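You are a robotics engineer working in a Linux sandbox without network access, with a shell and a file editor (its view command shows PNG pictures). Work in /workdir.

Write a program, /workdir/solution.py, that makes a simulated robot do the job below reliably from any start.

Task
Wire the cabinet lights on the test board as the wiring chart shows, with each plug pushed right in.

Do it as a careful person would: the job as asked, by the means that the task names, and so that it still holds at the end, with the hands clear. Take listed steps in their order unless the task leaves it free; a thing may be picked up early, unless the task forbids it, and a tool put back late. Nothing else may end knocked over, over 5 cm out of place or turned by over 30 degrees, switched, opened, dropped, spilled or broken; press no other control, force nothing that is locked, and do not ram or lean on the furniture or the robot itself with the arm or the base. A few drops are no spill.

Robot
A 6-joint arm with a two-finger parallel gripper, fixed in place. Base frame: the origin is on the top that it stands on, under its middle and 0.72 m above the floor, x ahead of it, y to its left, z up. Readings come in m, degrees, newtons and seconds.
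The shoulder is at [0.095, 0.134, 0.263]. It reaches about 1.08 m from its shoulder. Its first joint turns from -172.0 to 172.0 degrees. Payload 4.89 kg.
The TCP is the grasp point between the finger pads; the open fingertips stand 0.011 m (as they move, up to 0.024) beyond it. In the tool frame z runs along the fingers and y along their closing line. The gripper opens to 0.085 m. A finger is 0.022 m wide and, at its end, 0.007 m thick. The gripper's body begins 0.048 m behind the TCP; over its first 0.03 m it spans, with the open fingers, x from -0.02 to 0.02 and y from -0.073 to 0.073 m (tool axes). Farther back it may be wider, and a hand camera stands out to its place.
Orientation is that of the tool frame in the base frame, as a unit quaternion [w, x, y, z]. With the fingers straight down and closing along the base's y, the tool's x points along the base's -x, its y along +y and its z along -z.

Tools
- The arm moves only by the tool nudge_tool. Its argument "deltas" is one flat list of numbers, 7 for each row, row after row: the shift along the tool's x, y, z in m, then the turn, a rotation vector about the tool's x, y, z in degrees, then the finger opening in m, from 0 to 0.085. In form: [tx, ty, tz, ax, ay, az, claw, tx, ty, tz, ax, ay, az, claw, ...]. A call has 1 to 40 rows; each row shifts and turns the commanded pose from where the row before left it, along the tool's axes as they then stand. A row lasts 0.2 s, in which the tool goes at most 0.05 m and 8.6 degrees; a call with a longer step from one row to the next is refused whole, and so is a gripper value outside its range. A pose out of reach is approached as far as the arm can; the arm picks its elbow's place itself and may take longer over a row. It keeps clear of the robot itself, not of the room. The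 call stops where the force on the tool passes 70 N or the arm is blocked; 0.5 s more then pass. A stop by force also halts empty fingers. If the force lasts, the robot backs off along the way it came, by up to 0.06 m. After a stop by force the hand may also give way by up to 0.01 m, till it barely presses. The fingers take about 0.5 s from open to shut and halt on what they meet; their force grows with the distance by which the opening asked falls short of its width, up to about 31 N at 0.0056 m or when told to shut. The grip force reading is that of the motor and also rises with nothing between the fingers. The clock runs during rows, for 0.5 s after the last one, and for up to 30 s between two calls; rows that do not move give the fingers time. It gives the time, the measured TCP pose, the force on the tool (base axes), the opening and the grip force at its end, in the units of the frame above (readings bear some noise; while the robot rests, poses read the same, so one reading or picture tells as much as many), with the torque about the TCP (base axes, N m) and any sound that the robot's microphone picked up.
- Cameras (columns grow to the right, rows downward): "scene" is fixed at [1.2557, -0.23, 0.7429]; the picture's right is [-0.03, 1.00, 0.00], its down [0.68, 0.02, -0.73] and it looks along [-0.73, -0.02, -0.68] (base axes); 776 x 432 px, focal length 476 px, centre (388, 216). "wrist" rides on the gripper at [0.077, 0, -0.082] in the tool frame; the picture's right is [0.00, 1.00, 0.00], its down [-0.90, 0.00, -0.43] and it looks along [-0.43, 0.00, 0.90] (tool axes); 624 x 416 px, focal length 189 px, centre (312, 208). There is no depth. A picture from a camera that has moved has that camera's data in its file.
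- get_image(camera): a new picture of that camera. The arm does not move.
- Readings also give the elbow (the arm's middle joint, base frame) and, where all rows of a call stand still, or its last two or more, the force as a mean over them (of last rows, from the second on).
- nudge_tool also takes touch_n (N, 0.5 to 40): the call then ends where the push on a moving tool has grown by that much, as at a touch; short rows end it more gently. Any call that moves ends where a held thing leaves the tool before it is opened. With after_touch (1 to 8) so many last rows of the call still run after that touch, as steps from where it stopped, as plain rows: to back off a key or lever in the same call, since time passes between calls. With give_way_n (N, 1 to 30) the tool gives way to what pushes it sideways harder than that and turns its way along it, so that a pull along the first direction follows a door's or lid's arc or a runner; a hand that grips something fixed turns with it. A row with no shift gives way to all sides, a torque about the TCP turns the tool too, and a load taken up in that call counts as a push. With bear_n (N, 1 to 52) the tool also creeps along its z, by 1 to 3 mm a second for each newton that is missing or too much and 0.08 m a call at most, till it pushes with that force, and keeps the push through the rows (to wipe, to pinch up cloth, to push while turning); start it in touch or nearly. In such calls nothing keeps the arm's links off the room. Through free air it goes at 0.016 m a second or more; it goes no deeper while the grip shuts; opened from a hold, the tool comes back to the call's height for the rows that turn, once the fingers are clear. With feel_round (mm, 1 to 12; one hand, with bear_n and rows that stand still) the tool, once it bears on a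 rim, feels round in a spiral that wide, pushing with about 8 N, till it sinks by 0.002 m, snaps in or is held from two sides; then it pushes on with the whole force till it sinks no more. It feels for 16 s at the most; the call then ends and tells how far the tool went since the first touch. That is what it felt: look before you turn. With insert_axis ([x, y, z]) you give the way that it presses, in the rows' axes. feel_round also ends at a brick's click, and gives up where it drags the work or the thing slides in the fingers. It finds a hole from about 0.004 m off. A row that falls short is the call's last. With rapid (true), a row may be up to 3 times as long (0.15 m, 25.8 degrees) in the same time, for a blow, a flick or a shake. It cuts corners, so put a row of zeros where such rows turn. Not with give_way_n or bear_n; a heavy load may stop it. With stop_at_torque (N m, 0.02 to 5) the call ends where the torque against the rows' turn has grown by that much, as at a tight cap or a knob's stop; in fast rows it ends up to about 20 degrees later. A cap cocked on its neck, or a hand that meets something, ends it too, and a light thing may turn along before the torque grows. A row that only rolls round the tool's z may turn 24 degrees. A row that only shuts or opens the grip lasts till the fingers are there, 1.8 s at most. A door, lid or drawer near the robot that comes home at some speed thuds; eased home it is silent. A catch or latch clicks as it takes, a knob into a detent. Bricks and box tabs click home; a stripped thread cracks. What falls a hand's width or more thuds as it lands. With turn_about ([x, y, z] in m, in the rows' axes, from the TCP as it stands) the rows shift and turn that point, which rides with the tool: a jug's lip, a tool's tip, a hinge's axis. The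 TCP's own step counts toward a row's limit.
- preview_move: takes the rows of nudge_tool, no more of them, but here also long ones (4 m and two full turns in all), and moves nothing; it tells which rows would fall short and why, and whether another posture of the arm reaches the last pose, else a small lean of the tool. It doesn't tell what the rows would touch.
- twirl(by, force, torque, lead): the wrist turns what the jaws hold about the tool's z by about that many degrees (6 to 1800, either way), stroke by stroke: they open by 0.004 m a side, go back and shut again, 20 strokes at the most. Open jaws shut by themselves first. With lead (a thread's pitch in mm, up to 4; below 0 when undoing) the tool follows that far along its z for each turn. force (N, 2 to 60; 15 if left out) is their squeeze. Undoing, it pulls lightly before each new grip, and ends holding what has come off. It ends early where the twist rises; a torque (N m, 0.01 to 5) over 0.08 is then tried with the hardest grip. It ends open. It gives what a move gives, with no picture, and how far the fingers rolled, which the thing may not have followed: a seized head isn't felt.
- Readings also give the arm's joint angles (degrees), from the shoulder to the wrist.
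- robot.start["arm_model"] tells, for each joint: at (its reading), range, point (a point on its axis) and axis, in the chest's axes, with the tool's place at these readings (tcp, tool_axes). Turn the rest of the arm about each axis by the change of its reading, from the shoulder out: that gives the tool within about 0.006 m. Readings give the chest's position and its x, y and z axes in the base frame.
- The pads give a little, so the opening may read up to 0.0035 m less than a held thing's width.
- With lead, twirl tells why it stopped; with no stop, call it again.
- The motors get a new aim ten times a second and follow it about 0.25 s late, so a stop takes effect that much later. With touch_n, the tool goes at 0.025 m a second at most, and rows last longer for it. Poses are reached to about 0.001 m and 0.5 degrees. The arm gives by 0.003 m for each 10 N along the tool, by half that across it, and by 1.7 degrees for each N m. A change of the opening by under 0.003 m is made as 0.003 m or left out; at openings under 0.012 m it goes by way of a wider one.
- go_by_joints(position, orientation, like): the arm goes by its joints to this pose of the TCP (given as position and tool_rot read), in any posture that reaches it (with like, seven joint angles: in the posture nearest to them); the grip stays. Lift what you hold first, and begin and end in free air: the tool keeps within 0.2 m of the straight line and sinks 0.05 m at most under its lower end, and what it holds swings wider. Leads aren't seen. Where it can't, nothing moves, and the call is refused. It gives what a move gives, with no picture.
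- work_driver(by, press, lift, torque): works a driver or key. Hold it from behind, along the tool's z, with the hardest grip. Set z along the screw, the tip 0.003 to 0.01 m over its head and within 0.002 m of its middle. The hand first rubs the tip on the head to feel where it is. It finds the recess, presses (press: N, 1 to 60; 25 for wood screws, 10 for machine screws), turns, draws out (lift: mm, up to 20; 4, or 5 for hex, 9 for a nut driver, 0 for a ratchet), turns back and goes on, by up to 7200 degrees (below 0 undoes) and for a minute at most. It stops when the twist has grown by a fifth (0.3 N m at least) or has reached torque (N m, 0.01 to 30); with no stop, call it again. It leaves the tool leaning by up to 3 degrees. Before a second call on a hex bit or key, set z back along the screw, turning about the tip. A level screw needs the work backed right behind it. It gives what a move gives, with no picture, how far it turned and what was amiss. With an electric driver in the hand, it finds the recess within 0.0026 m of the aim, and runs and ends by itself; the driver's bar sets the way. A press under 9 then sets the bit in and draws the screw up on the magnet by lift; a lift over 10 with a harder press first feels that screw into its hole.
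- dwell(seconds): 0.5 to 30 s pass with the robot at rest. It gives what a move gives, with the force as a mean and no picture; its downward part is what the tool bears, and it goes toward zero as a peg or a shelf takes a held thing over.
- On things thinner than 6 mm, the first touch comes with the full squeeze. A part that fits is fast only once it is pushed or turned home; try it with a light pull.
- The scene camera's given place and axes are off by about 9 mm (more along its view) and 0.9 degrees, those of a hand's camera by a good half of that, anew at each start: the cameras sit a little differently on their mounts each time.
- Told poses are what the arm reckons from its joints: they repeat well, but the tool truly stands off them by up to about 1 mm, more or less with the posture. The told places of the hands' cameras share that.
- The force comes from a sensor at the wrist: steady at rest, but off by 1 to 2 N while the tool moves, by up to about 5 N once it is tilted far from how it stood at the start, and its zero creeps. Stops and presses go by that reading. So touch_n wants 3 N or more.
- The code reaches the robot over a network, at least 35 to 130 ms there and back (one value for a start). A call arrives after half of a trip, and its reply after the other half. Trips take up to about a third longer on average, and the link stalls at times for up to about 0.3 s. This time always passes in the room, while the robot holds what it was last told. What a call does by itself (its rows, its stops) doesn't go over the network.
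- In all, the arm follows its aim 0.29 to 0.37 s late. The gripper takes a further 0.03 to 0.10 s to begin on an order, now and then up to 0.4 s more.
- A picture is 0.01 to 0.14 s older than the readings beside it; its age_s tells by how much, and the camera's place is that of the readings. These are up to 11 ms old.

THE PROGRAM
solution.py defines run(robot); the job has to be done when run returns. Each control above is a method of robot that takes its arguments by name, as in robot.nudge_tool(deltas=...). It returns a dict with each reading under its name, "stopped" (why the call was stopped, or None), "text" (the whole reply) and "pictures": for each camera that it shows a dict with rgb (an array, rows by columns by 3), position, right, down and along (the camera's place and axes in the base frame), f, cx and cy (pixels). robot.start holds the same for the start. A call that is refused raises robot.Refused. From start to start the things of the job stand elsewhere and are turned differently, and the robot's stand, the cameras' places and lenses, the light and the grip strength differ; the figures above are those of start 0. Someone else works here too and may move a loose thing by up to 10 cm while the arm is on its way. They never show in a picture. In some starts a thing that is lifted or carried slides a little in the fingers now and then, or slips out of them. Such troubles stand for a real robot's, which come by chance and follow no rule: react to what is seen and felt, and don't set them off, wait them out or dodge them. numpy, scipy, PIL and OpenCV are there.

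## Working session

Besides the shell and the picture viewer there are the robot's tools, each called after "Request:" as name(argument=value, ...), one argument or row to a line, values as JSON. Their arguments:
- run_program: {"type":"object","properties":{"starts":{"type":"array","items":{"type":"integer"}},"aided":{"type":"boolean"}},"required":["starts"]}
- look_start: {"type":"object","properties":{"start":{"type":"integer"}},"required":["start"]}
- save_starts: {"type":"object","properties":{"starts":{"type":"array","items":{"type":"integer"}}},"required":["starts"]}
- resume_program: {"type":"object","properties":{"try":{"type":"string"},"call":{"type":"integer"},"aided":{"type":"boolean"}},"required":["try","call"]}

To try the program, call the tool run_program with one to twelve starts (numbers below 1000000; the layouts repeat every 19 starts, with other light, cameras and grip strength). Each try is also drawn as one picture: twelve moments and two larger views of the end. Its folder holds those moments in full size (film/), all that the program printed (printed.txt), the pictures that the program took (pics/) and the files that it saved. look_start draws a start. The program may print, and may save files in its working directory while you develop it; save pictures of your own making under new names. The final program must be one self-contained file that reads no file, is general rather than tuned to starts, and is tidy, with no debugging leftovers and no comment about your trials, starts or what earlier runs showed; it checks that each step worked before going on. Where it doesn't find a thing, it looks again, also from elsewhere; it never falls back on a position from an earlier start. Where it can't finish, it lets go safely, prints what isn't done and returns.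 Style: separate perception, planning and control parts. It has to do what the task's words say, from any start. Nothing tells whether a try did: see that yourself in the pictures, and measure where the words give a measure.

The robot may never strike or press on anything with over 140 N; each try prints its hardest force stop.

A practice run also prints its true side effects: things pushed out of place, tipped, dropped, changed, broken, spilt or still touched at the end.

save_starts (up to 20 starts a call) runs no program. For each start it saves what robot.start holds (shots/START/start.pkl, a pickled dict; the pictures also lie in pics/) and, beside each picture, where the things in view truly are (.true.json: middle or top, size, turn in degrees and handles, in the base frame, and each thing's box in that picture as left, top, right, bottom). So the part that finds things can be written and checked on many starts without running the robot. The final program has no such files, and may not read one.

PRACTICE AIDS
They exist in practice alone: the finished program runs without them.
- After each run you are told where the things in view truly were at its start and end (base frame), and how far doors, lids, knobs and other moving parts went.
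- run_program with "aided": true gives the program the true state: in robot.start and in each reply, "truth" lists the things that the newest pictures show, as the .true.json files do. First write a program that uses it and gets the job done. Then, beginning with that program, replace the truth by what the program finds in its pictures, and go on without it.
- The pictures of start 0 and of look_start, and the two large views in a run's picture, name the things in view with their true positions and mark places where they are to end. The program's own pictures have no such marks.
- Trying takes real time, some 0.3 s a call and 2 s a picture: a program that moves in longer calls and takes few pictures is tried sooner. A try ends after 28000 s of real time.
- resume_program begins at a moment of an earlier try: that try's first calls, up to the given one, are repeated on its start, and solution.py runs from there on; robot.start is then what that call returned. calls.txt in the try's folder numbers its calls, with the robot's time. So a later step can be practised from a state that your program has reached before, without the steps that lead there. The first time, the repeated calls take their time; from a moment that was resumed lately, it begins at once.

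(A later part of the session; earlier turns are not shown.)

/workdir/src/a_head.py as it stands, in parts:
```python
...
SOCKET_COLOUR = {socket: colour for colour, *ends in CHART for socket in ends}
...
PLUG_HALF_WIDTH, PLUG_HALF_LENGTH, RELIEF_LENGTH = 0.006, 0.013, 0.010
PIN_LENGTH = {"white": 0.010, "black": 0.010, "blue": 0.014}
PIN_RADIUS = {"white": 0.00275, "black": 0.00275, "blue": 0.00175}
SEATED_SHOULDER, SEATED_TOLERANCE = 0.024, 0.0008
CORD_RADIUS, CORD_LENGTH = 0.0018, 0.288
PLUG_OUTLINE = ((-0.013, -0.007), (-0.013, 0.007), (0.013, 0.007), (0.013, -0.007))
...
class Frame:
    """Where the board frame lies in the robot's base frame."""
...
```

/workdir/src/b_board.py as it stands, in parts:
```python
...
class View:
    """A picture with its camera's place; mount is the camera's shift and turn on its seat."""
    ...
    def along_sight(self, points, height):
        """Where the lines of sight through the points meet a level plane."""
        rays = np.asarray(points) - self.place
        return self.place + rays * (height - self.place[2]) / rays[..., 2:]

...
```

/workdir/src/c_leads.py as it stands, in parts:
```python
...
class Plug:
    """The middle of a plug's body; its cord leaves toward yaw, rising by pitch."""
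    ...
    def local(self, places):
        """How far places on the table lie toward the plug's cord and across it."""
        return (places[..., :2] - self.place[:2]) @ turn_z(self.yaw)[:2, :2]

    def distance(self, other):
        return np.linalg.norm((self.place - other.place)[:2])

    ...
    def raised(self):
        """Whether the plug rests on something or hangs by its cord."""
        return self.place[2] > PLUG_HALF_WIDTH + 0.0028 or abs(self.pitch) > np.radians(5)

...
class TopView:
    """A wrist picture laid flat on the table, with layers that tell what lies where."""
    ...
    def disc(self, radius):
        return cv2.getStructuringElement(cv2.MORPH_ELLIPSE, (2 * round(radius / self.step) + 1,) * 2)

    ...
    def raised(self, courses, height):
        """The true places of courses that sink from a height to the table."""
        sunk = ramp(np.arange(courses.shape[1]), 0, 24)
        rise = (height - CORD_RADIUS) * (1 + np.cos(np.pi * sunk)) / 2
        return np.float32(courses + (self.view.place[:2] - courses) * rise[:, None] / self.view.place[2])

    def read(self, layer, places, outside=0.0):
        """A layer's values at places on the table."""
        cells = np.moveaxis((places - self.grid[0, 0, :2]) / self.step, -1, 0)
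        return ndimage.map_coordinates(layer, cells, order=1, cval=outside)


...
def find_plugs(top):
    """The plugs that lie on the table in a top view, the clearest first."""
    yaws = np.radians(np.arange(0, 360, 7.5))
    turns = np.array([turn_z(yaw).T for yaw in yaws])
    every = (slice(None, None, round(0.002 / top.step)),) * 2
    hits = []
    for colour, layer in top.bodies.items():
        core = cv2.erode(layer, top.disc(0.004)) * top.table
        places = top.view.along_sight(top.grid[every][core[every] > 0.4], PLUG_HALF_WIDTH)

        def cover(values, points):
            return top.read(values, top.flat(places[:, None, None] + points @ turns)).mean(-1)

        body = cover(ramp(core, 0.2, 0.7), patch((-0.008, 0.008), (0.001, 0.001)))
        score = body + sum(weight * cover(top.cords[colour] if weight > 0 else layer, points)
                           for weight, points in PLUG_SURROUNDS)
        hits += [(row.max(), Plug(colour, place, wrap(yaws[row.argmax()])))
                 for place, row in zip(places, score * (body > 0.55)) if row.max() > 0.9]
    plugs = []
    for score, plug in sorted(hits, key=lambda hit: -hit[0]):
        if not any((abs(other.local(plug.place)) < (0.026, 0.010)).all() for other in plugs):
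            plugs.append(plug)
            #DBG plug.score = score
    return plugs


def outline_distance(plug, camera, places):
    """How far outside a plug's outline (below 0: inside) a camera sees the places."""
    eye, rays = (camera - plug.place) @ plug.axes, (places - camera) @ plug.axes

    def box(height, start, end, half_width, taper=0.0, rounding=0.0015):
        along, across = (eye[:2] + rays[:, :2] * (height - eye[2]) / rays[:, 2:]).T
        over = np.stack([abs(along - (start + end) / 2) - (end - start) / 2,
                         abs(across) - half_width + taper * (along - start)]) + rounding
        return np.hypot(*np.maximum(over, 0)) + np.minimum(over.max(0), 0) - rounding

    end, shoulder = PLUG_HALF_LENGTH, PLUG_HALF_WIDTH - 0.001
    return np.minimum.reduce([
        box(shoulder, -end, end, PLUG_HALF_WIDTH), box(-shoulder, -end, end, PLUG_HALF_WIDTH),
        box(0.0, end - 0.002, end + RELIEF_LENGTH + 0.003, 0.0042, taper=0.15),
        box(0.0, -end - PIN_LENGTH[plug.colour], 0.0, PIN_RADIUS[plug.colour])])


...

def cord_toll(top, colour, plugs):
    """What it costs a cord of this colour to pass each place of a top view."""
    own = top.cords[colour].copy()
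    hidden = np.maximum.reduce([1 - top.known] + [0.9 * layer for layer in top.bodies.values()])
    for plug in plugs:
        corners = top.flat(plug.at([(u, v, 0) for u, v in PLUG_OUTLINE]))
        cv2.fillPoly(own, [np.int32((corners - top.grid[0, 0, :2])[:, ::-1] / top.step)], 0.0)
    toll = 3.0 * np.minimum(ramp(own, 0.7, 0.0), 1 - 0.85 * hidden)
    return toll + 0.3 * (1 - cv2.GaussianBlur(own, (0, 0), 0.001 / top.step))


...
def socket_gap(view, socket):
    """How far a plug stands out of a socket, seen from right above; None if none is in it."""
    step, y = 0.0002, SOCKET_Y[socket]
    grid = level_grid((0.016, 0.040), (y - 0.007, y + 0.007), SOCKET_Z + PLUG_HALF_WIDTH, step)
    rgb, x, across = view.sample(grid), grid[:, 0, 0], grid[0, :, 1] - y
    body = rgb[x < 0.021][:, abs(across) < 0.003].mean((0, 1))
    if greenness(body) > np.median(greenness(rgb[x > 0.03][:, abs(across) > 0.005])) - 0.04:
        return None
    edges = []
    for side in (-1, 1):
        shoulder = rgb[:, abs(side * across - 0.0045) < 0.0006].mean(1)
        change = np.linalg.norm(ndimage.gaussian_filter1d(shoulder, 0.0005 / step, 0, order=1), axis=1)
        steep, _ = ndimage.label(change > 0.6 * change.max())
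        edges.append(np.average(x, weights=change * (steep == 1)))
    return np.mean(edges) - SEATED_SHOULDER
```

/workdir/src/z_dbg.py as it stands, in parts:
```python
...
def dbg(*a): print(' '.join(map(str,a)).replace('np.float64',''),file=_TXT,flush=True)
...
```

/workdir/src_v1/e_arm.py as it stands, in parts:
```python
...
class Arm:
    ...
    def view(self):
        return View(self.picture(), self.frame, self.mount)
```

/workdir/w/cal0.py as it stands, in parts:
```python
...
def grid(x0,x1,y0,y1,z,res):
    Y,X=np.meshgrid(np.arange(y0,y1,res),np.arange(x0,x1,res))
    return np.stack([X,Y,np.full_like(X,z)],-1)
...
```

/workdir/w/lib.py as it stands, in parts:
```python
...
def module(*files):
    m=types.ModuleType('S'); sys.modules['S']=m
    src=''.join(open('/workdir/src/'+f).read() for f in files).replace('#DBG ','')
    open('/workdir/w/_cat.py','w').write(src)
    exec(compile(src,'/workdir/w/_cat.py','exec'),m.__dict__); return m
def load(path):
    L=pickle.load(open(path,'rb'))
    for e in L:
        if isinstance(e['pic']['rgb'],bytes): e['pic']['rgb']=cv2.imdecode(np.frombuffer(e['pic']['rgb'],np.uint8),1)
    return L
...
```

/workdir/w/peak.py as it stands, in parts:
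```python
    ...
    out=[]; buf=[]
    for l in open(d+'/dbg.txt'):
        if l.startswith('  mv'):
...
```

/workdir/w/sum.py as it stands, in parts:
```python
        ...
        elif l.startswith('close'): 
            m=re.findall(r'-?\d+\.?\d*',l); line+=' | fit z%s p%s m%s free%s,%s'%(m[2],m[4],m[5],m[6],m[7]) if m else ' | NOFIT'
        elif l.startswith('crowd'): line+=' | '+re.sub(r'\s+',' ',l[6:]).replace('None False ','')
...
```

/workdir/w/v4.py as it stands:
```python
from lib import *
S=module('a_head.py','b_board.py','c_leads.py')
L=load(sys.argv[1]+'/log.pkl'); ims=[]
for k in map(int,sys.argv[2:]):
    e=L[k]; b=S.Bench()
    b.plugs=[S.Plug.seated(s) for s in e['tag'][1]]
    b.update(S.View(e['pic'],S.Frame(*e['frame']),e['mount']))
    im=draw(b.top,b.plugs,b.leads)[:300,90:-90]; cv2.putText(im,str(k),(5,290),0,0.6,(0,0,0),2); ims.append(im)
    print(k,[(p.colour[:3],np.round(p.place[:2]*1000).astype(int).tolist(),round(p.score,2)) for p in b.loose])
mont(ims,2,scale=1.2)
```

View /workdir/w/a.png

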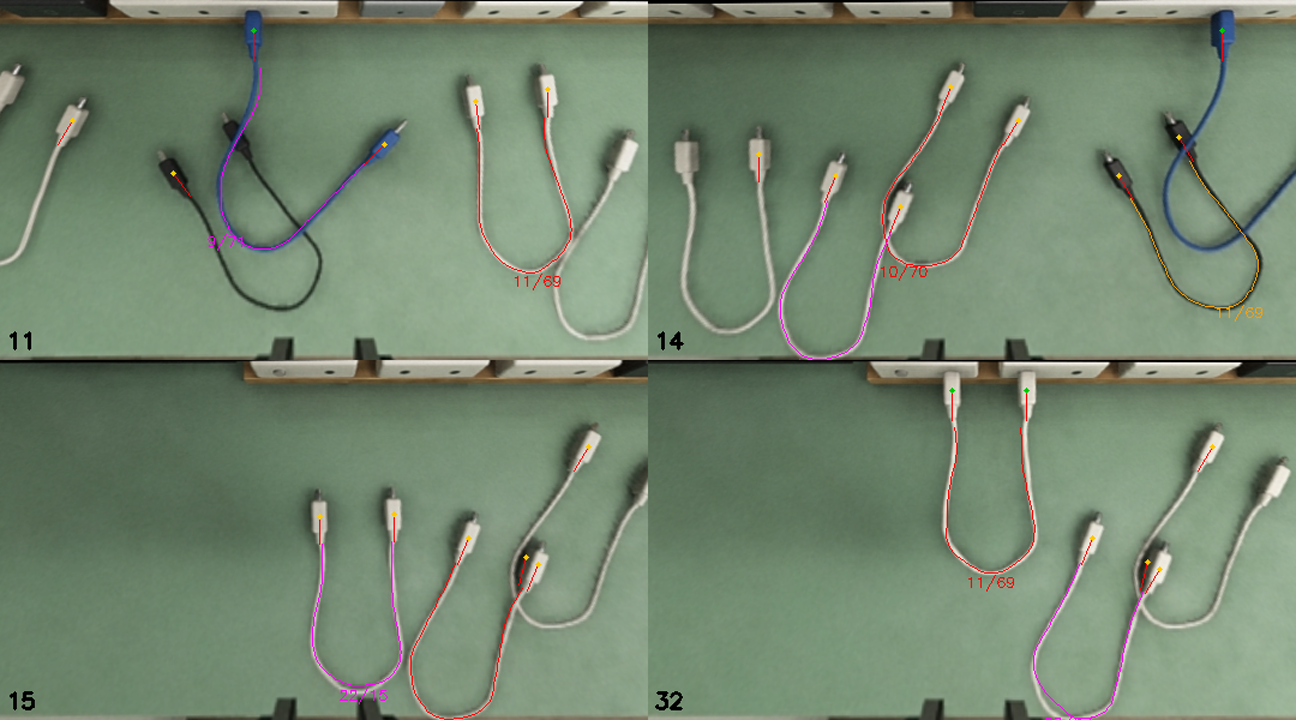

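```bash
cd /workdir; python3 - <<'E'
def sub(f,a,b,n=1):
    s=open('src/'+f).read(); assert s.count(a)==n,(f,a,s.count(a))
    open('src/'+f,'w').write(s.replace(a,b))
def between(f,a,b,new):
    s=open('src/'+f).read(); i=s.index(a); j=s.index(b,i) if b else len(s)
    open('src/'+f,'w').write(s[:i]+new+s[j:])
sub('a_head.py','SEATED_SHOULDER, SEATED_TOLERANCE = 0.024, 0.0008\n','''# How far from the socket a seated plug's body is seen to end, and the leeway on that.
SEATED_SHOULDER = {"white": 0.0243, "black": 0.0238, "blue": 0.0238}
SEATED_TOLERANCE = 0.0008
''')
sub('c_leads.py','np.mean(edges) - SEATED_SHOULDER','np.mean(edges) - SEATED_SHOULDER[SOCKET_COLOUR[socket]]')
sub('c_leads.py','''        core = cv2.erode(layer, top.disc(0.004)) * top.table
''','''        crossing = np.maximum.reduce([other for other in top.bodies.values() if other is not layer])
        crossing = cv2.dilate(crossing - cv2.morphologyEx(crossing, cv2.MORPH_OPEN, top.disc(0.004)), top.disc(0.002))
        bridged = np.minimum(cv2.morphologyEx(layer, cv2.MORPH_CLOSE, top.disc(0.004)), crossing)
        core = cv2.erode(np.maximum(layer, bridged), top.disc(0.004)) * top.table
''')
between('c_leads.py','def outline_distance','def cord_toll','''def outline_distances(plug, camera, places):
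    """How far outside a plug (below 0: inside) a camera sees the places: outside its lit
    parts, and outside all of it, with the sides that may lie in shade."""
    eye, rays = (camera - plug.place) @ plug.axes, (places - camera) @ plug.axes

    def box(height, start, end, half_width, taper=0.0, rounding=0.0015):
        along, across = (eye[:2] + rays[:, :2] * (height - eye[2]) / rays[:, 2:]).T
        over = np.stack([abs(along - (start + end) / 2) - (end - start) / 2,
                         abs(across) - half_width + taper * (along - start)]) + rounding
        return np.hypot(*np.maximum(over, 0)) + np.minimum(over.max(0), 0) - rounding

    end, shoulder = PLUG_HALF_LENGTH, PLUG_HALF_WIDTH - 0.001
    lit = np.minimum.reduce([box(shoulder, -end, end, PLUG_HALF_WIDTH),
                             box(0.0, end - 0.002, end + RELIEF_LENGTH + 0.003, 0.0042, taper=0.15),
                             box(0.0, -end - PIN_LENGTH[plug.colour], 0.0, PIN_RADIUS[plug.colour])])
    return np.array([lit, np.minimum(lit, box(-shoulder, -end, end, PLUG_HALF_WIDTH))])


def fit_plug(tops, guess):
    """The plug's pose that best explains its outline in the views, and the misfit left.

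    The plug is taken to lie flat on the table unless the views clearly show it raised."""
    def posed(values):
        return Plug(guess.colour, values[:3], values[3], values[4])

    samples = []
    for top in tops:
        near = abs(guess.local(top.grid - top.view.along_sight(guess.place, CORD_RADIUS) + guess.place))
        near = (near < (0.036, 0.016)).all(-1) & (top.known > 0)
        samples.append((top.view.place, top.grid[near], np.maximum(top.bodies[guess.colour], top.grey)[near]))

    def errors(values, leeway):
        (_, _, z, _, pitch, swell), parts = values, []
        for camera, places, solid in samples:
            least, most = 0.5 - 0.5 * np.tanh((outline_distances(posed(values), camera, places) - swell) / 0.0008)
            parts += [np.maximum(least - solid, 0), 0.7 * np.maximum(solid - most, 0)]
        rise = z - PLUG_HALF_WIDTH
        sunk = max(PLUG_HALF_LENGTH * abs(pitch) - rise - 0.001, 0.0)
        return np.concatenate(parts + [(rise / 0.002 / leeway, pitch / 0.1 / leeway, swell / 0.0003, sunk / 0.0001)])

    values = [*guess.place, guess.yaw, guess.pitch, 0.0]
    for leeway in (1.0, 0.005):
        values = least_squares(errors, values, x_scale=(0.001, 0.001, 0.001, 0.05, 0.05, 0.001),
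                               max_nfev=30, args=(leeway,)).x
        plug = posed(values)
        #DBG if leeway == 1.0: free = (round(values[2] * 1000, 1), round(np.degrees(values[4]), 1))
        if plug.raised:
            break
    gaps = np.concatenate([1 - solid[outline_distances(plug, camera, places)[0] < 0]
                           for camera, places, solid in samples] + [[1.0]])
    #DBG plug.free = free
    return plug, gaps.mean()


''')
E
cat > w/t11.py <<'E'
from lib import *
import re
S=module('a_head.py','b_board.py','c_leads.py')
S.dbg=lambda *a:None
for d in sys.argv[1:]:
    L=load(d+'/log.pkl'); print(d); k=0; n=0
    old=[re.findall(r'-?\d+\.?\d*',l.replace('float64','')) for l in open(d+'/dbg.txt') if l.startswith('close')]
    while k<len(L) and n<19:
        if not L[k]['tag'] or L[k]['tag'][0]!='close': k+=1; continue
        tops=[]
        for e in L[k:k+2]:
            _,colour,place,yaw=e['tag']
            tops.append(S.TopView(S.View(e['pic'],S.Frame(*e['frame']),e['mount']),place,0.07,0.0005))
        plug=S.Plug(colour,place,yaw)
        gs=[f for t in tops for f in S.find_plugs(t) if f.colour==colour and f.distance(plug)<0.015]
        pose,m=min((S.fit_plug(tops,g) for g in gs),key=lambda f:f[1],default=(None,9))
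        o=np.array(old[n][:4],float)
        print(' ',k,colour,len(gs),pose and (np.r_[pose.place*1000,np.degrees(pose.yaw)]-o).round(1),'m%.2f'%m,pose and np.array(pose.free),pose and pose.raised and 'RAISED' or '')
        k+=2; n+=1
E
python3 w/t11.py runs/014_start41 runs/014_start45;  python3 w/v4.py runs/014_start48 11 12 13 15
```

```text
runs/014_start41
  8 white 2 [ 0.3 -0.2 -0.   0.2] m0.04 [ 5.9 -0.4] 
  12 white 2 [ 0.3 -0.4 -0.  -0.1] m0.04 [5.9 0.4] 
  16 black 2 [ 0.1  0.  -0.   0.1] m0.13 [ 4.9 -0. ] 
  20 black 2 [ 0.1  0.  -0.  -0.1] m0.12 [ 4.9 -0. ] 
  24 white 2 [ 0.3 -0.5  0.  -0.1] m0.04 [6.2 0.7] 
  28 blue 2 [ 0.3  0.  -0.   0.1] m0.07 [ 5.3 -0.5] 
  32 blue 2 [ 0.2 -0.4  0.  -0.2] m0.04 [ 6.  -0.8] 
  36 white 2 [0.5 0.2 0.  0.3] m0.04 [6.4 0. ] 
  40 white 2 [ 0.2 -0.5  0.  -0.1] m0.03 [6.  0.6] 
  44 white 2 [ 0.1 -0.6  0.   0.6] m0.07 [6.  1.3] 
  48 white 2 [-0.2 -0.6  0.   0. ] m0.06 [6.6 0.5] 
  52 white 2 [0.7 0.5 0.  0.6] m0.04 [ 7.2 -0.3] 
  55 white 2 [-0.2 -0.2  0.  -0.2] m0.02 [6.5 1.8] 
  58 white 2 [ 0.1  0.1 -0.6  0.1] m0.03 [ 8.7 -5.2] RAISED
  62 white 2 [ 0.6  0.3 13.  -3.6] m0.38 [4.6 0. ] 
  65 white 2 [ 0.5 -0.1 -0.  -0.1] m0.05 [5.7 0.6] 
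  69 white 2 [ 0.4  0.3 -0.   0.2] m0.04 [5.7 0.5] 
runs/014_start45
  8 white 2 [ 0.3 -0.3  0.   0. ] m0.06 [6.1 0.2] 
  12 white 2 [ 0.1  0.4 -0.   0.1] m0.05 [5.8 0.2] 
  16 white 2 [ 0.4 -0.2 -0.   0.3] m0.07 [5.8 0.1] 
  20 white 2 [ 0.2 -0.3 -0.  -0.1] m0.06 [5.2 0.5] 
  24 black 2 [ 0.1  0.  -0.   0.1] m0.14 [ 4.8 -0. ] 
  28 black 2 [ 0.1 -0.1 -0.  -0.1] m0.11 [4.8 0. ] 
  32 blue 2 [ 0.3  0.2 -0.   0.1] m0.08 [5.6 0.4] 
  36 blue 2 [ 0.3 -0.3 -0.  -0.2] m0.07 [ 5.7 -0.3] 
  40 white 2 [ 0.2 -0.4 -0.   0.3] m0.07 [5.7 0.6] 
  44 white 2 [ 0.  -0.5  0.  -0.1] m0.06 [ 6.1 -0.1] 
  48 white 2 [ 0.1 -0.5  0.  -0.1] m0.07 [6.3 0.3] 
  52 white 2 [-0.1 -0.7 -0.  -0.7] m0.10 [6.  0.5] 
  55 white 2 [ 0.  -0.8  0.  -0.6] m0.11 [6.1 1.4] 
  58 white 2 [-0.  -0.7 -0.  -0.7] m0.11 [ 5.5 -0.2] 
  61 white 2 [ 0.3 -0.2 -0.  -0.1] m0.06 [5.5 1. ] 
  64 white 2 [ 0.5 -0.2 -0.   0. ] m0.07 [5.6 0.3] 
  68 white 2 [ 0.7  2.2 -0.   0.6] m0.05 [5.7 0.8] 
  71 white 2 [-0.1  0.2 -0.7 -0. ] m0.04 [ 9.2 -3.4] RAISED
  75 white 2 [ 0.  -0.8 -0.  -0.4] m0.12 [5.8 0.7] 
11 [('whi', [80, -134], np.float32(1.69)), ('bla', [124, -52], np.float32(1.69)), ('whi', [64, 196], np.float32(1.67)), ('blu', [100, 122], np.float32(1.65)), ('whi', [55, 256], np.float32(1.6))]
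12 [('whi', [54, 253], np.float32(1.7)), ('blu', [100, 121], np.float32(1.7)), ('whi', [110, 316], np.float32(1.67)), ('whi', [64, 194], np.float32(1.65)), ('whi', [135, 363], np.float32(1.58))]
13 [('whi', [64, 196], np.float32(1.7)), ('whi', [80, -135], np.float32(1.7)), ('bla', [124, -52], np.float32(1.68)), ('blu', [100, 121], np.float32(1.66)), ('whi', [55, 255], np.float32(1.52))]
15 [('whi', [53, -184], np.float32(1.69)), ('whi', [127, -282], np.float32(1.65)), ('whi', [110, -404], np.float32(1.64)), ('whi', [108, -343], np.float32(1.59)), ('whi', [149, -225], np.float32(1.43)), ('bla', [143, -235], np.float32(1.33))]
```

```bash
cd /workdir; ls; wc -l src/*.py; cat mk.sh; cat src/a_head.py src/b_board.py
```

```text
__pycache__
build.sh
mk.sh
pics
runs
shots
solution.py
src
src_v1
start0
w
  126 src/a_head.py
  217 src/b_board.py
  362 src/c_leads.py
  165 src/d_plan.py
  122 src/e_arm.py
  158 src/f_skills.py
  205 src/g_job.py
   30 src/x_exp.py
   28 src/x_survey.py
   21 src/z_dbg.py
 1434 total
#!/bin/bash
./build.sh $1 src/a_head.py src/b_board.py src/c_leads.py src/d_plan.py src/e_arm.py src/f_skills.py src/g_job.py
"""Wire the cabinet lights on the test board as the wiring chart shows.

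Parts: job data, perception, planning, control, and the job itself.
Unless noted, places are in the board frame: its origin is on the table under the middle
of the dimmer's front face, x points out of the sockets, y along the board, z up.
"""
import itertools
from dataclasses import dataclass, replace
from functools import cached_property
from typing import Optional

import cv2
import numpy as np
from scipy import ndimage
from scipy.optimize import least_squares, linear_sum_assignment
from scipy.spatial import cKDTree
from scipy.spatial.distance import cdist
from scipy.spatial.transform import Rotation

# ======================================================================================
# Job data
# ======================================================================================

CHART = (
    ("black", "POWER SUPPLY out", "DIMMER power"),
    ("blue", "MOTION SENSOR out", "DIMMER sensor"),
    ("white", "DIMMER sink", "A in"),
    ("white", "A out", "B in"),
    ("white", "B out", "C in"),
    ("white", "DIMMER stove", "D in"),
    ("white", "D out", "E in"),
)
PARTNER = {a: b for _, *ends in CHART for a, b in (ends, ends[::-1])}
SOCKET_COLOUR = {socket: colour for colour, *ends in CHART for socket in ends}
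SOCKET_Y = {
    "C in": -0.396, "B out": -0.339, "B in": -0.301, "A out": -0.244, "A in": -0.206,
    "POWER SUPPLY out": -0.135, "DIMMER sink": -0.057, "DIMMER power": -0.019,
    "DIMMER sensor": 0.019, "DIMMER stove": 0.057, "MOTION SENSOR out": 0.130,
    "D in": 0.201, "D out": 0.239, "E in": 0.296,
}
SOCKET_Z = 0.026
# Middle, width and brightness of each module's top: C, B, A, supply, dimmer, sensor, D, E.
MODULES = ((-0.415, 0.076, 0.9), (-0.320, 0.076, 0.9), (-0.225, 0.076, 0.9),
           (-0.135, 0.070, 0.2), (0.0, 0.164, 0.9), (0.130, 0.058, 0.55),
           (0.220, 0.076, 0.9), (0.315, 0.076, 0.9))
MODULE_BACK, MODULE_FRONT, MODULE_TOP = -0.078, -0.002, 0.040
BOARD_BACK, BOARD_ENDS = -0.112, (-0.465, 0.385)

PLUG_HALF_WIDTH, PLUG_HALF_LENGTH, RELIEF_LENGTH = 0.006, 0.013, 0.010
PIN_LENGTH = {"white": 0.010, "black": 0.010, "blue": 0.014}
PIN_RADIUS = {"white": 0.00275, "black": 0.00275, "blue": 0.00175}
# How far from the socket a seated plug's body is seen to end, and the leeway on that.
SEATED_SHOULDER = {"white": 0.0243, "black": 0.0238, "blue": 0.0238}
SEATED_TOLERANCE = 0.0008
CORD_RADIUS, CORD_LENGTH = 0.0018, 0.288
PLUG_OUTLINE = ((-0.013, -0.007), (-0.013, 0.007), (0.013, 0.007), (0.013, -0.007))
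UNPAIRED = 40.0

FINGER_REACH, FINGER_HALF_WIDTH, FINGER_THICKNESS = 0.024, 0.011, 0.007
OPENING = 0.021
CAMERA_ON_HAND = np.array([0.077, 0.0, -0.082])

UP = np.array([0.0, 0.0, 1.0])


def turn_z(angle):
    return Rotation.from_rotvec(angle * UP).as_matrix()


def heading(angle):
    """Level unit vector(s) at the given angle(s)."""
    return np.stack([np.cos(angle), np.sin(angle)], -1)


def wrap(angle):
    return (angle + np.pi) % (2 * np.pi) - np.pi


@dataclass
class Frame:
    """Where the board frame lies in the robot's base frame."""
    x: float = 0.0
    y: float = 0.0
    yaw: float = 0.0

    def to_base(self, point, axes):
        turn = turn_z(self.yaw)
        return turn @ point + (self.x, self.y, 0.0), turn @ axes

    def from_base(self, point, axes):
        turn = turn_z(-self.yaw)
        return turn @ (np.asarray(point) - (self.x, self.y, 0.0)), turn @ axes


@dataclass
class Hand:
    """A pose of the TCP. The camera's side of the hand faces away from yaw; lean tips the
    fingers from straight down toward the camera's side, roll tips them sideways."""
    place: np.ndarray
    yaw: float = 0.0
    lean: float = 0.0
    roll: float = 0.0

    def __post_init__(self):
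        self.place = np.array(self.place, float)

    @property
    def axes(self):
        return Rotation.from_euler("ZXY", (self.yaw, self.roll, np.pi + self.lean)).as_matrix()

    @classmethod
    def from_axes(cls, place, axes):
        yaw, roll, lean = Rotation.from_matrix(axes).as_euler("ZXY")
        return cls(place, yaw, wrap(lean - np.pi), roll)

    def shifted(self, x=0.0, y=0.0, z=0.0):
        return replace(self, place=self.place + (x, y, z))

    def stepped(self, x=0.0, y=0.0, z=0.0):
        """Shifted along the tool's own axes."""
        return self.shifted(*self.axes @ (x, y, z))

    def at_height(self, z):
        return self.shifted(z=z - self.place[2])



# ======================================================================================
# Perception: cameras and the board
# ======================================================================================

class View:
    """A picture with its camera's place; mount is the camera's shift and turn on its seat."""

    def __init__(self, picture, frame=Frame(), mount=np.zeros(6)):
        told = np.stack([picture["right"], picture["down"], picture["along"]], 1)
        told = Rotation.from_matrix(told).as_matrix()
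        self.place, self.axes = frame.from_base(
            picture["position"] + told @ mount[:3],
            told @ Rotation.from_rotvec(mount[3:]).as_matrix())
        self.picture = picture
        self.focal = picture["f"]
        self.centre = np.array([picture["cx"], picture["cy"]]) - 0.5

    @cached_property
    def rgb(self):
        return np.ascontiguousarray(self.picture["rgb"], np.float32)

    def project(self, points):
        local = (np.asarray(points) - self.place) @ self.axes
        return self.centre + self.focal * local[..., :2] / np.maximum(local[..., 2:], 1e-3)

    def depth(self, points):
        return (np.asarray(points) - self.place) @ self.axes[:, 2]

    def along_sight(self, points, height):
        """Where the lines of sight through the points meet a level plane."""
        rays = np.asarray(points) - self.place
        return self.place + rays * (height - self.place[2]) / rays[..., 2:]

    def on_level(self, pixels, height):
        """Where the rays of the pixels meet a level plane."""
        local = np.c_[(pixels - self.centre) / self.focal, np.ones(len(pixels))]
        return self.along_sight(self.place + local @ self.axes.T, height)

    def sample(self, points, layer=None):
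        """Values of the picture (or of a layer of its size) at a 2-D array of points."""
        pixels = self.project(points).astype(np.float32)
        return cv2.remap(self.rgb if layer is None else layer,
                         pixels[..., 0], pixels[..., 1], cv2.INTER_LINEAR)

    def sees(self, points, free=None):
        """Which of a 2-D array of points lie in the picture, or in its free part."""
        layer = np.ones(self.rgb.shape[:2], np.float32) if free is None else free
        return self.sample(points, layer) > 0.99


def level_grid(x_range, y_range, height, step):
    x, y = np.meshgrid(np.arange(*x_range, step), np.arange(*y_range, step), indexing="ij")
    return np.stack([x, y, np.full_like(x, height)], -1)


def greenness(rgb):
    return (rgb[..., 1] - (rgb[..., 0] + rgb[..., 2]) / 2) / (rgb[..., 1] + 12)


def clear_of_hand(view):
    """The part of a wrist picture that the hand, with fingers nearly shut, leaves free."""
    rows, columns = np.indices(view.rgb.shape[:2])
    side = abs(columns - view.centre[0]) / view.focal
    down = (rows - view.centre[1]) / view.focal
    return np.float32(down < np.interp(side, (0.22, 0.33, 0.54, 1.5), (0.06, 0.29, 0.31, 1.02)))


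def board_patterns(points):
    """The brightness along the row of modules and the greenness round the board, as seen
    from above, each with the region in which it holds."""
    x, y = points[..., 0], points[..., 1]

    def near_board(margin):
        return ((x > BOARD_BACK - margin) & (x < margin)
                & (y > BOARD_ENDS[0] - margin) & (y < BOARD_ENDS[1] + margin))

    row = (x < MODULE_FRONT) & (x > MODULE_BACK)
    bright = np.full(x.shape, 0.55)
    for middle, width, shade in MODULES:
        bright[row & (abs(y - middle) < width / 2)] = shade
    around = near_board(0.03)
    return (bright, around), (bright, around & row), (1.0 * ~near_board(0.0), around)


def match_board(rgb, seen, grid, yaw):
    """Best place of the board, turned by yaw, in a top view: (quality, x, y, yaw)."""
    step = grid[1, 0, 0] - grid[0, 0, 0]
    half = abs(turn_z(yaw)[:2, :2]) @ (0.14, 0.5)
    stencil = level_grid((-half[0], half[0]), (-half[1], half[1]), 0.0, step)
    layers = rgb.mean(-1), rgb.mean(-1), np.clip(greenness(rgb), 0.0, 0.15)
    score = 0.0
    for layer, (pattern, region) in zip(layers, board_patterns(stencil @ turn_z(yaw))):
        layer = np.float32(np.where(seen, layer - layer[seen].mean(), 0.0))
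        weight = np.float32(region / region.sum())
        pattern = np.float32((pattern - pattern[region].mean()) / pattern[region].std())
        mean, square, product = (
            cv2.matchTemplate(a, b, cv2.TM_CCORR)
            for a, b in ((layer, weight), (layer ** 2, weight), (layer, weight * pattern)))
        score += product / np.sqrt(np.maximum(square - mean ** 2, 0) + 0.1 * layer.var() + 1e-6)
    best = np.unravel_index(score.argmax(), score.shape)
    return (score[best] / len(layers), *(grid[best][:2] + half), yaw)


def spot_board(picture, from_hand=False):
    """The rough board frame from a picture that shows most of the board, or None."""
    view = View(picture)
    free = clear_of_hand(view) if from_hand else None

    def matches(step, angles):
        grid = level_grid((-1.35, 1.35), (-1.35, 1.35), 0.03, step)
        rgb, seen = view.sample(grid), view.sees(grid, free)
        return sorted((match_board(rgb, seen, grid, np.radians(a)) for a in angles), reverse=True)

    best = np.degrees(matches(0.01, range(0, 360, 4))[0][3])
    quality, x, y, yaw = matches(0.005, np.add.outer((best, best + 180), np.arange(-3, 4)).ravel())[0]
    #DBG dbg('spot', quality, x, y, yaw)
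    return Frame(x, y, wrap(yaw)) if quality > 0.3 else None


def shared_features(pictures, frame):
    """For each two pictures, the pixels at which both show the same print on the modules."""
    step = 0.0007
    grid = level_grid((MODULE_BACK - 0.02, 0.02), BOARD_ENDS, MODULE_TOP, step)
    sift, features = cv2.SIFT_create(), []
    for picture in pictures:
        view = View(picture, frame)
        usable = view.sees(grid, clear_of_hand(view))
        usable &= np.linalg.norm(grid - view.place, axis=-1) < 0.27
        keys, marks = sift.detectAndCompute(np.uint8(view.sample(grid).mean(-1)), np.uint8(usable))
        places = np.array([(key.pt[1], key.pt[0], 0.25) for key in keys]).reshape(-1, 3)
        places = grid[0, 0] + (places - 0.25) * step
        features.append((places, view.project(places), marks))
    shared = {}
    for (i, a), (j, b) in itertools.combinations(enumerate(features), 2):
        if min(len(a[0]), len(b[0])) < 5:
            continue
        unlike = cdist(a[2], b[2]) + 1e4 * (cdist(a[0], b[0]) > 0.035)
        ranked = np.sort(unlike, 1)
        good = (ranked[:, 0] < 220) & (ranked[:, 0] < 0.7 * ranked[:, 1])
        shared[i, j] = a[1][good], b[1][unlike.argmin(1)[good]]
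    return shared


def fit_mount(pictures, frame):
    """The wrist camera's shift and turn on its seat that make the pictures agree, or None."""
    shared = shared_features(pictures, frame)
    spread = np.array([0.005, 0.005, 0.008, 0.01, 0.01, 0.01])

    def misfit(mount):
        views = [View(picture, frame, mount) for picture in pictures]
        errors = [(views[i].on_level(a, MODULE_TOP) - views[j].on_level(b, MODULE_TOP))[:, :2].ravel()
                  for (i, j), (a, b) in shared.items()]
        return np.concatenate(errors + [0.0005 * mount / spread]) * 1000

    mount = np.zeros(6)
    for scale in (3.0, 0.5):
        fit = least_squares(misfit, mount, loss="cauchy", f_scale=scale, x_scale=spread)
        mount = fit.x
    return mount if (abs(fit.fun) < 0.7).sum() > 150 else None


def module_edges(view):
    """Where a view shows the white modules' top edges against what lies below them.

    Gives the points of the nominal outline, its outward normals, and the points as seen."""
    points, normals = [], []
    for middle, width, shade in MODULES:
        across = np.arange(MODULE_BACK + 0.008, MODULE_FRONT - 0.006, 0.004)
        along = middle + np.arange(-width / 2 + 0.008, width / 2 - 0.006, 0.004)
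        edges = [([(x, middle + s * width / 2) for x in across], (0, s, 0)) for s in (-1, 1)]
        edges += [([(x, y) for y in along], (s, 0, 0)) for x, s in ((MODULE_FRONT, 1), (MODULE_BACK, -1))]
        for places, normal in edges if shade > 0.7 else ():
            points += [(x, y, MODULE_TOP) for x, y in places]
            normals += [normal] * len(places)
    points, normals = np.array(points), np.array(normals, float)
    sight = view.place - points
    lean = (sight * normals).sum(1) / sight[:, 2]
    bare = (lean < 0.02) & (np.hypot(sight[:, 0], sight[:, 1]) < 1.2 * sight[:, 2])
    bare &= (normals[:, 1] == 0) | (lean > -0.5)
    blue, free = cv2.GaussianBlur(view.rgb[..., 2], (0, 0), 0.6), clear_of_hand(view)
    offsets = np.linspace(-0.004, 0.004, 55)
    inner, outer = (points[:, None] + (offsets[:, None] + d) * normals[:, None] for d in (-7e-4, 7e-4))
    profile = view.sample(inner, blue) - view.sample(outer, blue)
    peak = profile.max(1)
    weight = np.clip(profile - 0.6 * peak[:, None], 0, None) + 1e-9
    seen = points + ((weight @ offsets) / weight.sum(1))[:, None] * normals
    good = bare & view.sees(outer, free).all(1) & view.sees(inner, free).all(1)
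    good &= (peak > 15) & (np.maximum(profile[:, 0], profile[:, -1]) < 0.6 * peak)
    return points[good], normals[good], seen[good]


def fit_board(pictures, frame, mount):
    """The exact board frame from wrist pictures taken above it, or None if they don't fit."""
    def moved(x, y, yaw):
        place, _ = frame.to_base(np.array([x, y, 0.0]), np.eye(3))
        return Frame(place[0], place[1], frame.yaw + yaw)

    views = [View(picture, frame, mount) for picture in pictures]
    grid = level_grid((-0.22, 0.22), (-0.56, 0.56), MODULE_TOP, 0.002)
    nearness = np.array([view.sees(grid, clear_of_hand(view))
                         / np.linalg.norm(grid - view.place, axis=-1) for view in views])
    rgb = np.choose(nearness.argmax(0)[..., None], [view.sample(grid) for view in views])
    frame = moved(*max(match_board(rgb, nearness.max(0) > 0, grid, yaw)
                       for yaw in np.radians(np.arange(-3, 3.1, 0.5)))[1:])
    for _ in range(3):
        edges = [module_edges(View(picture, frame, mount)) for picture in pictures]
        points, normals, seen = (np.concatenate(part) for part in zip(*edges))
        if min((normals[:, 0] != 0).sum(), (normals[:, 1] != 0).sum()) < 25:
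            return None
        effect = np.c_[normals[:, :2], np.cross(points, normals)[:, 2], np.ones(len(points))]
        errors = ((seen - points) * normals).sum(1)
        fit = least_squares(lambda change: (effect @ change - errors) * 1000, np.zeros(4),
                            loss="cauchy", f_scale=0.5, x_scale=1e-3)
        frame = moved(*fit.x[:3])
    return frame if np.median(abs(fit.fun)) < 0.7 else None
```

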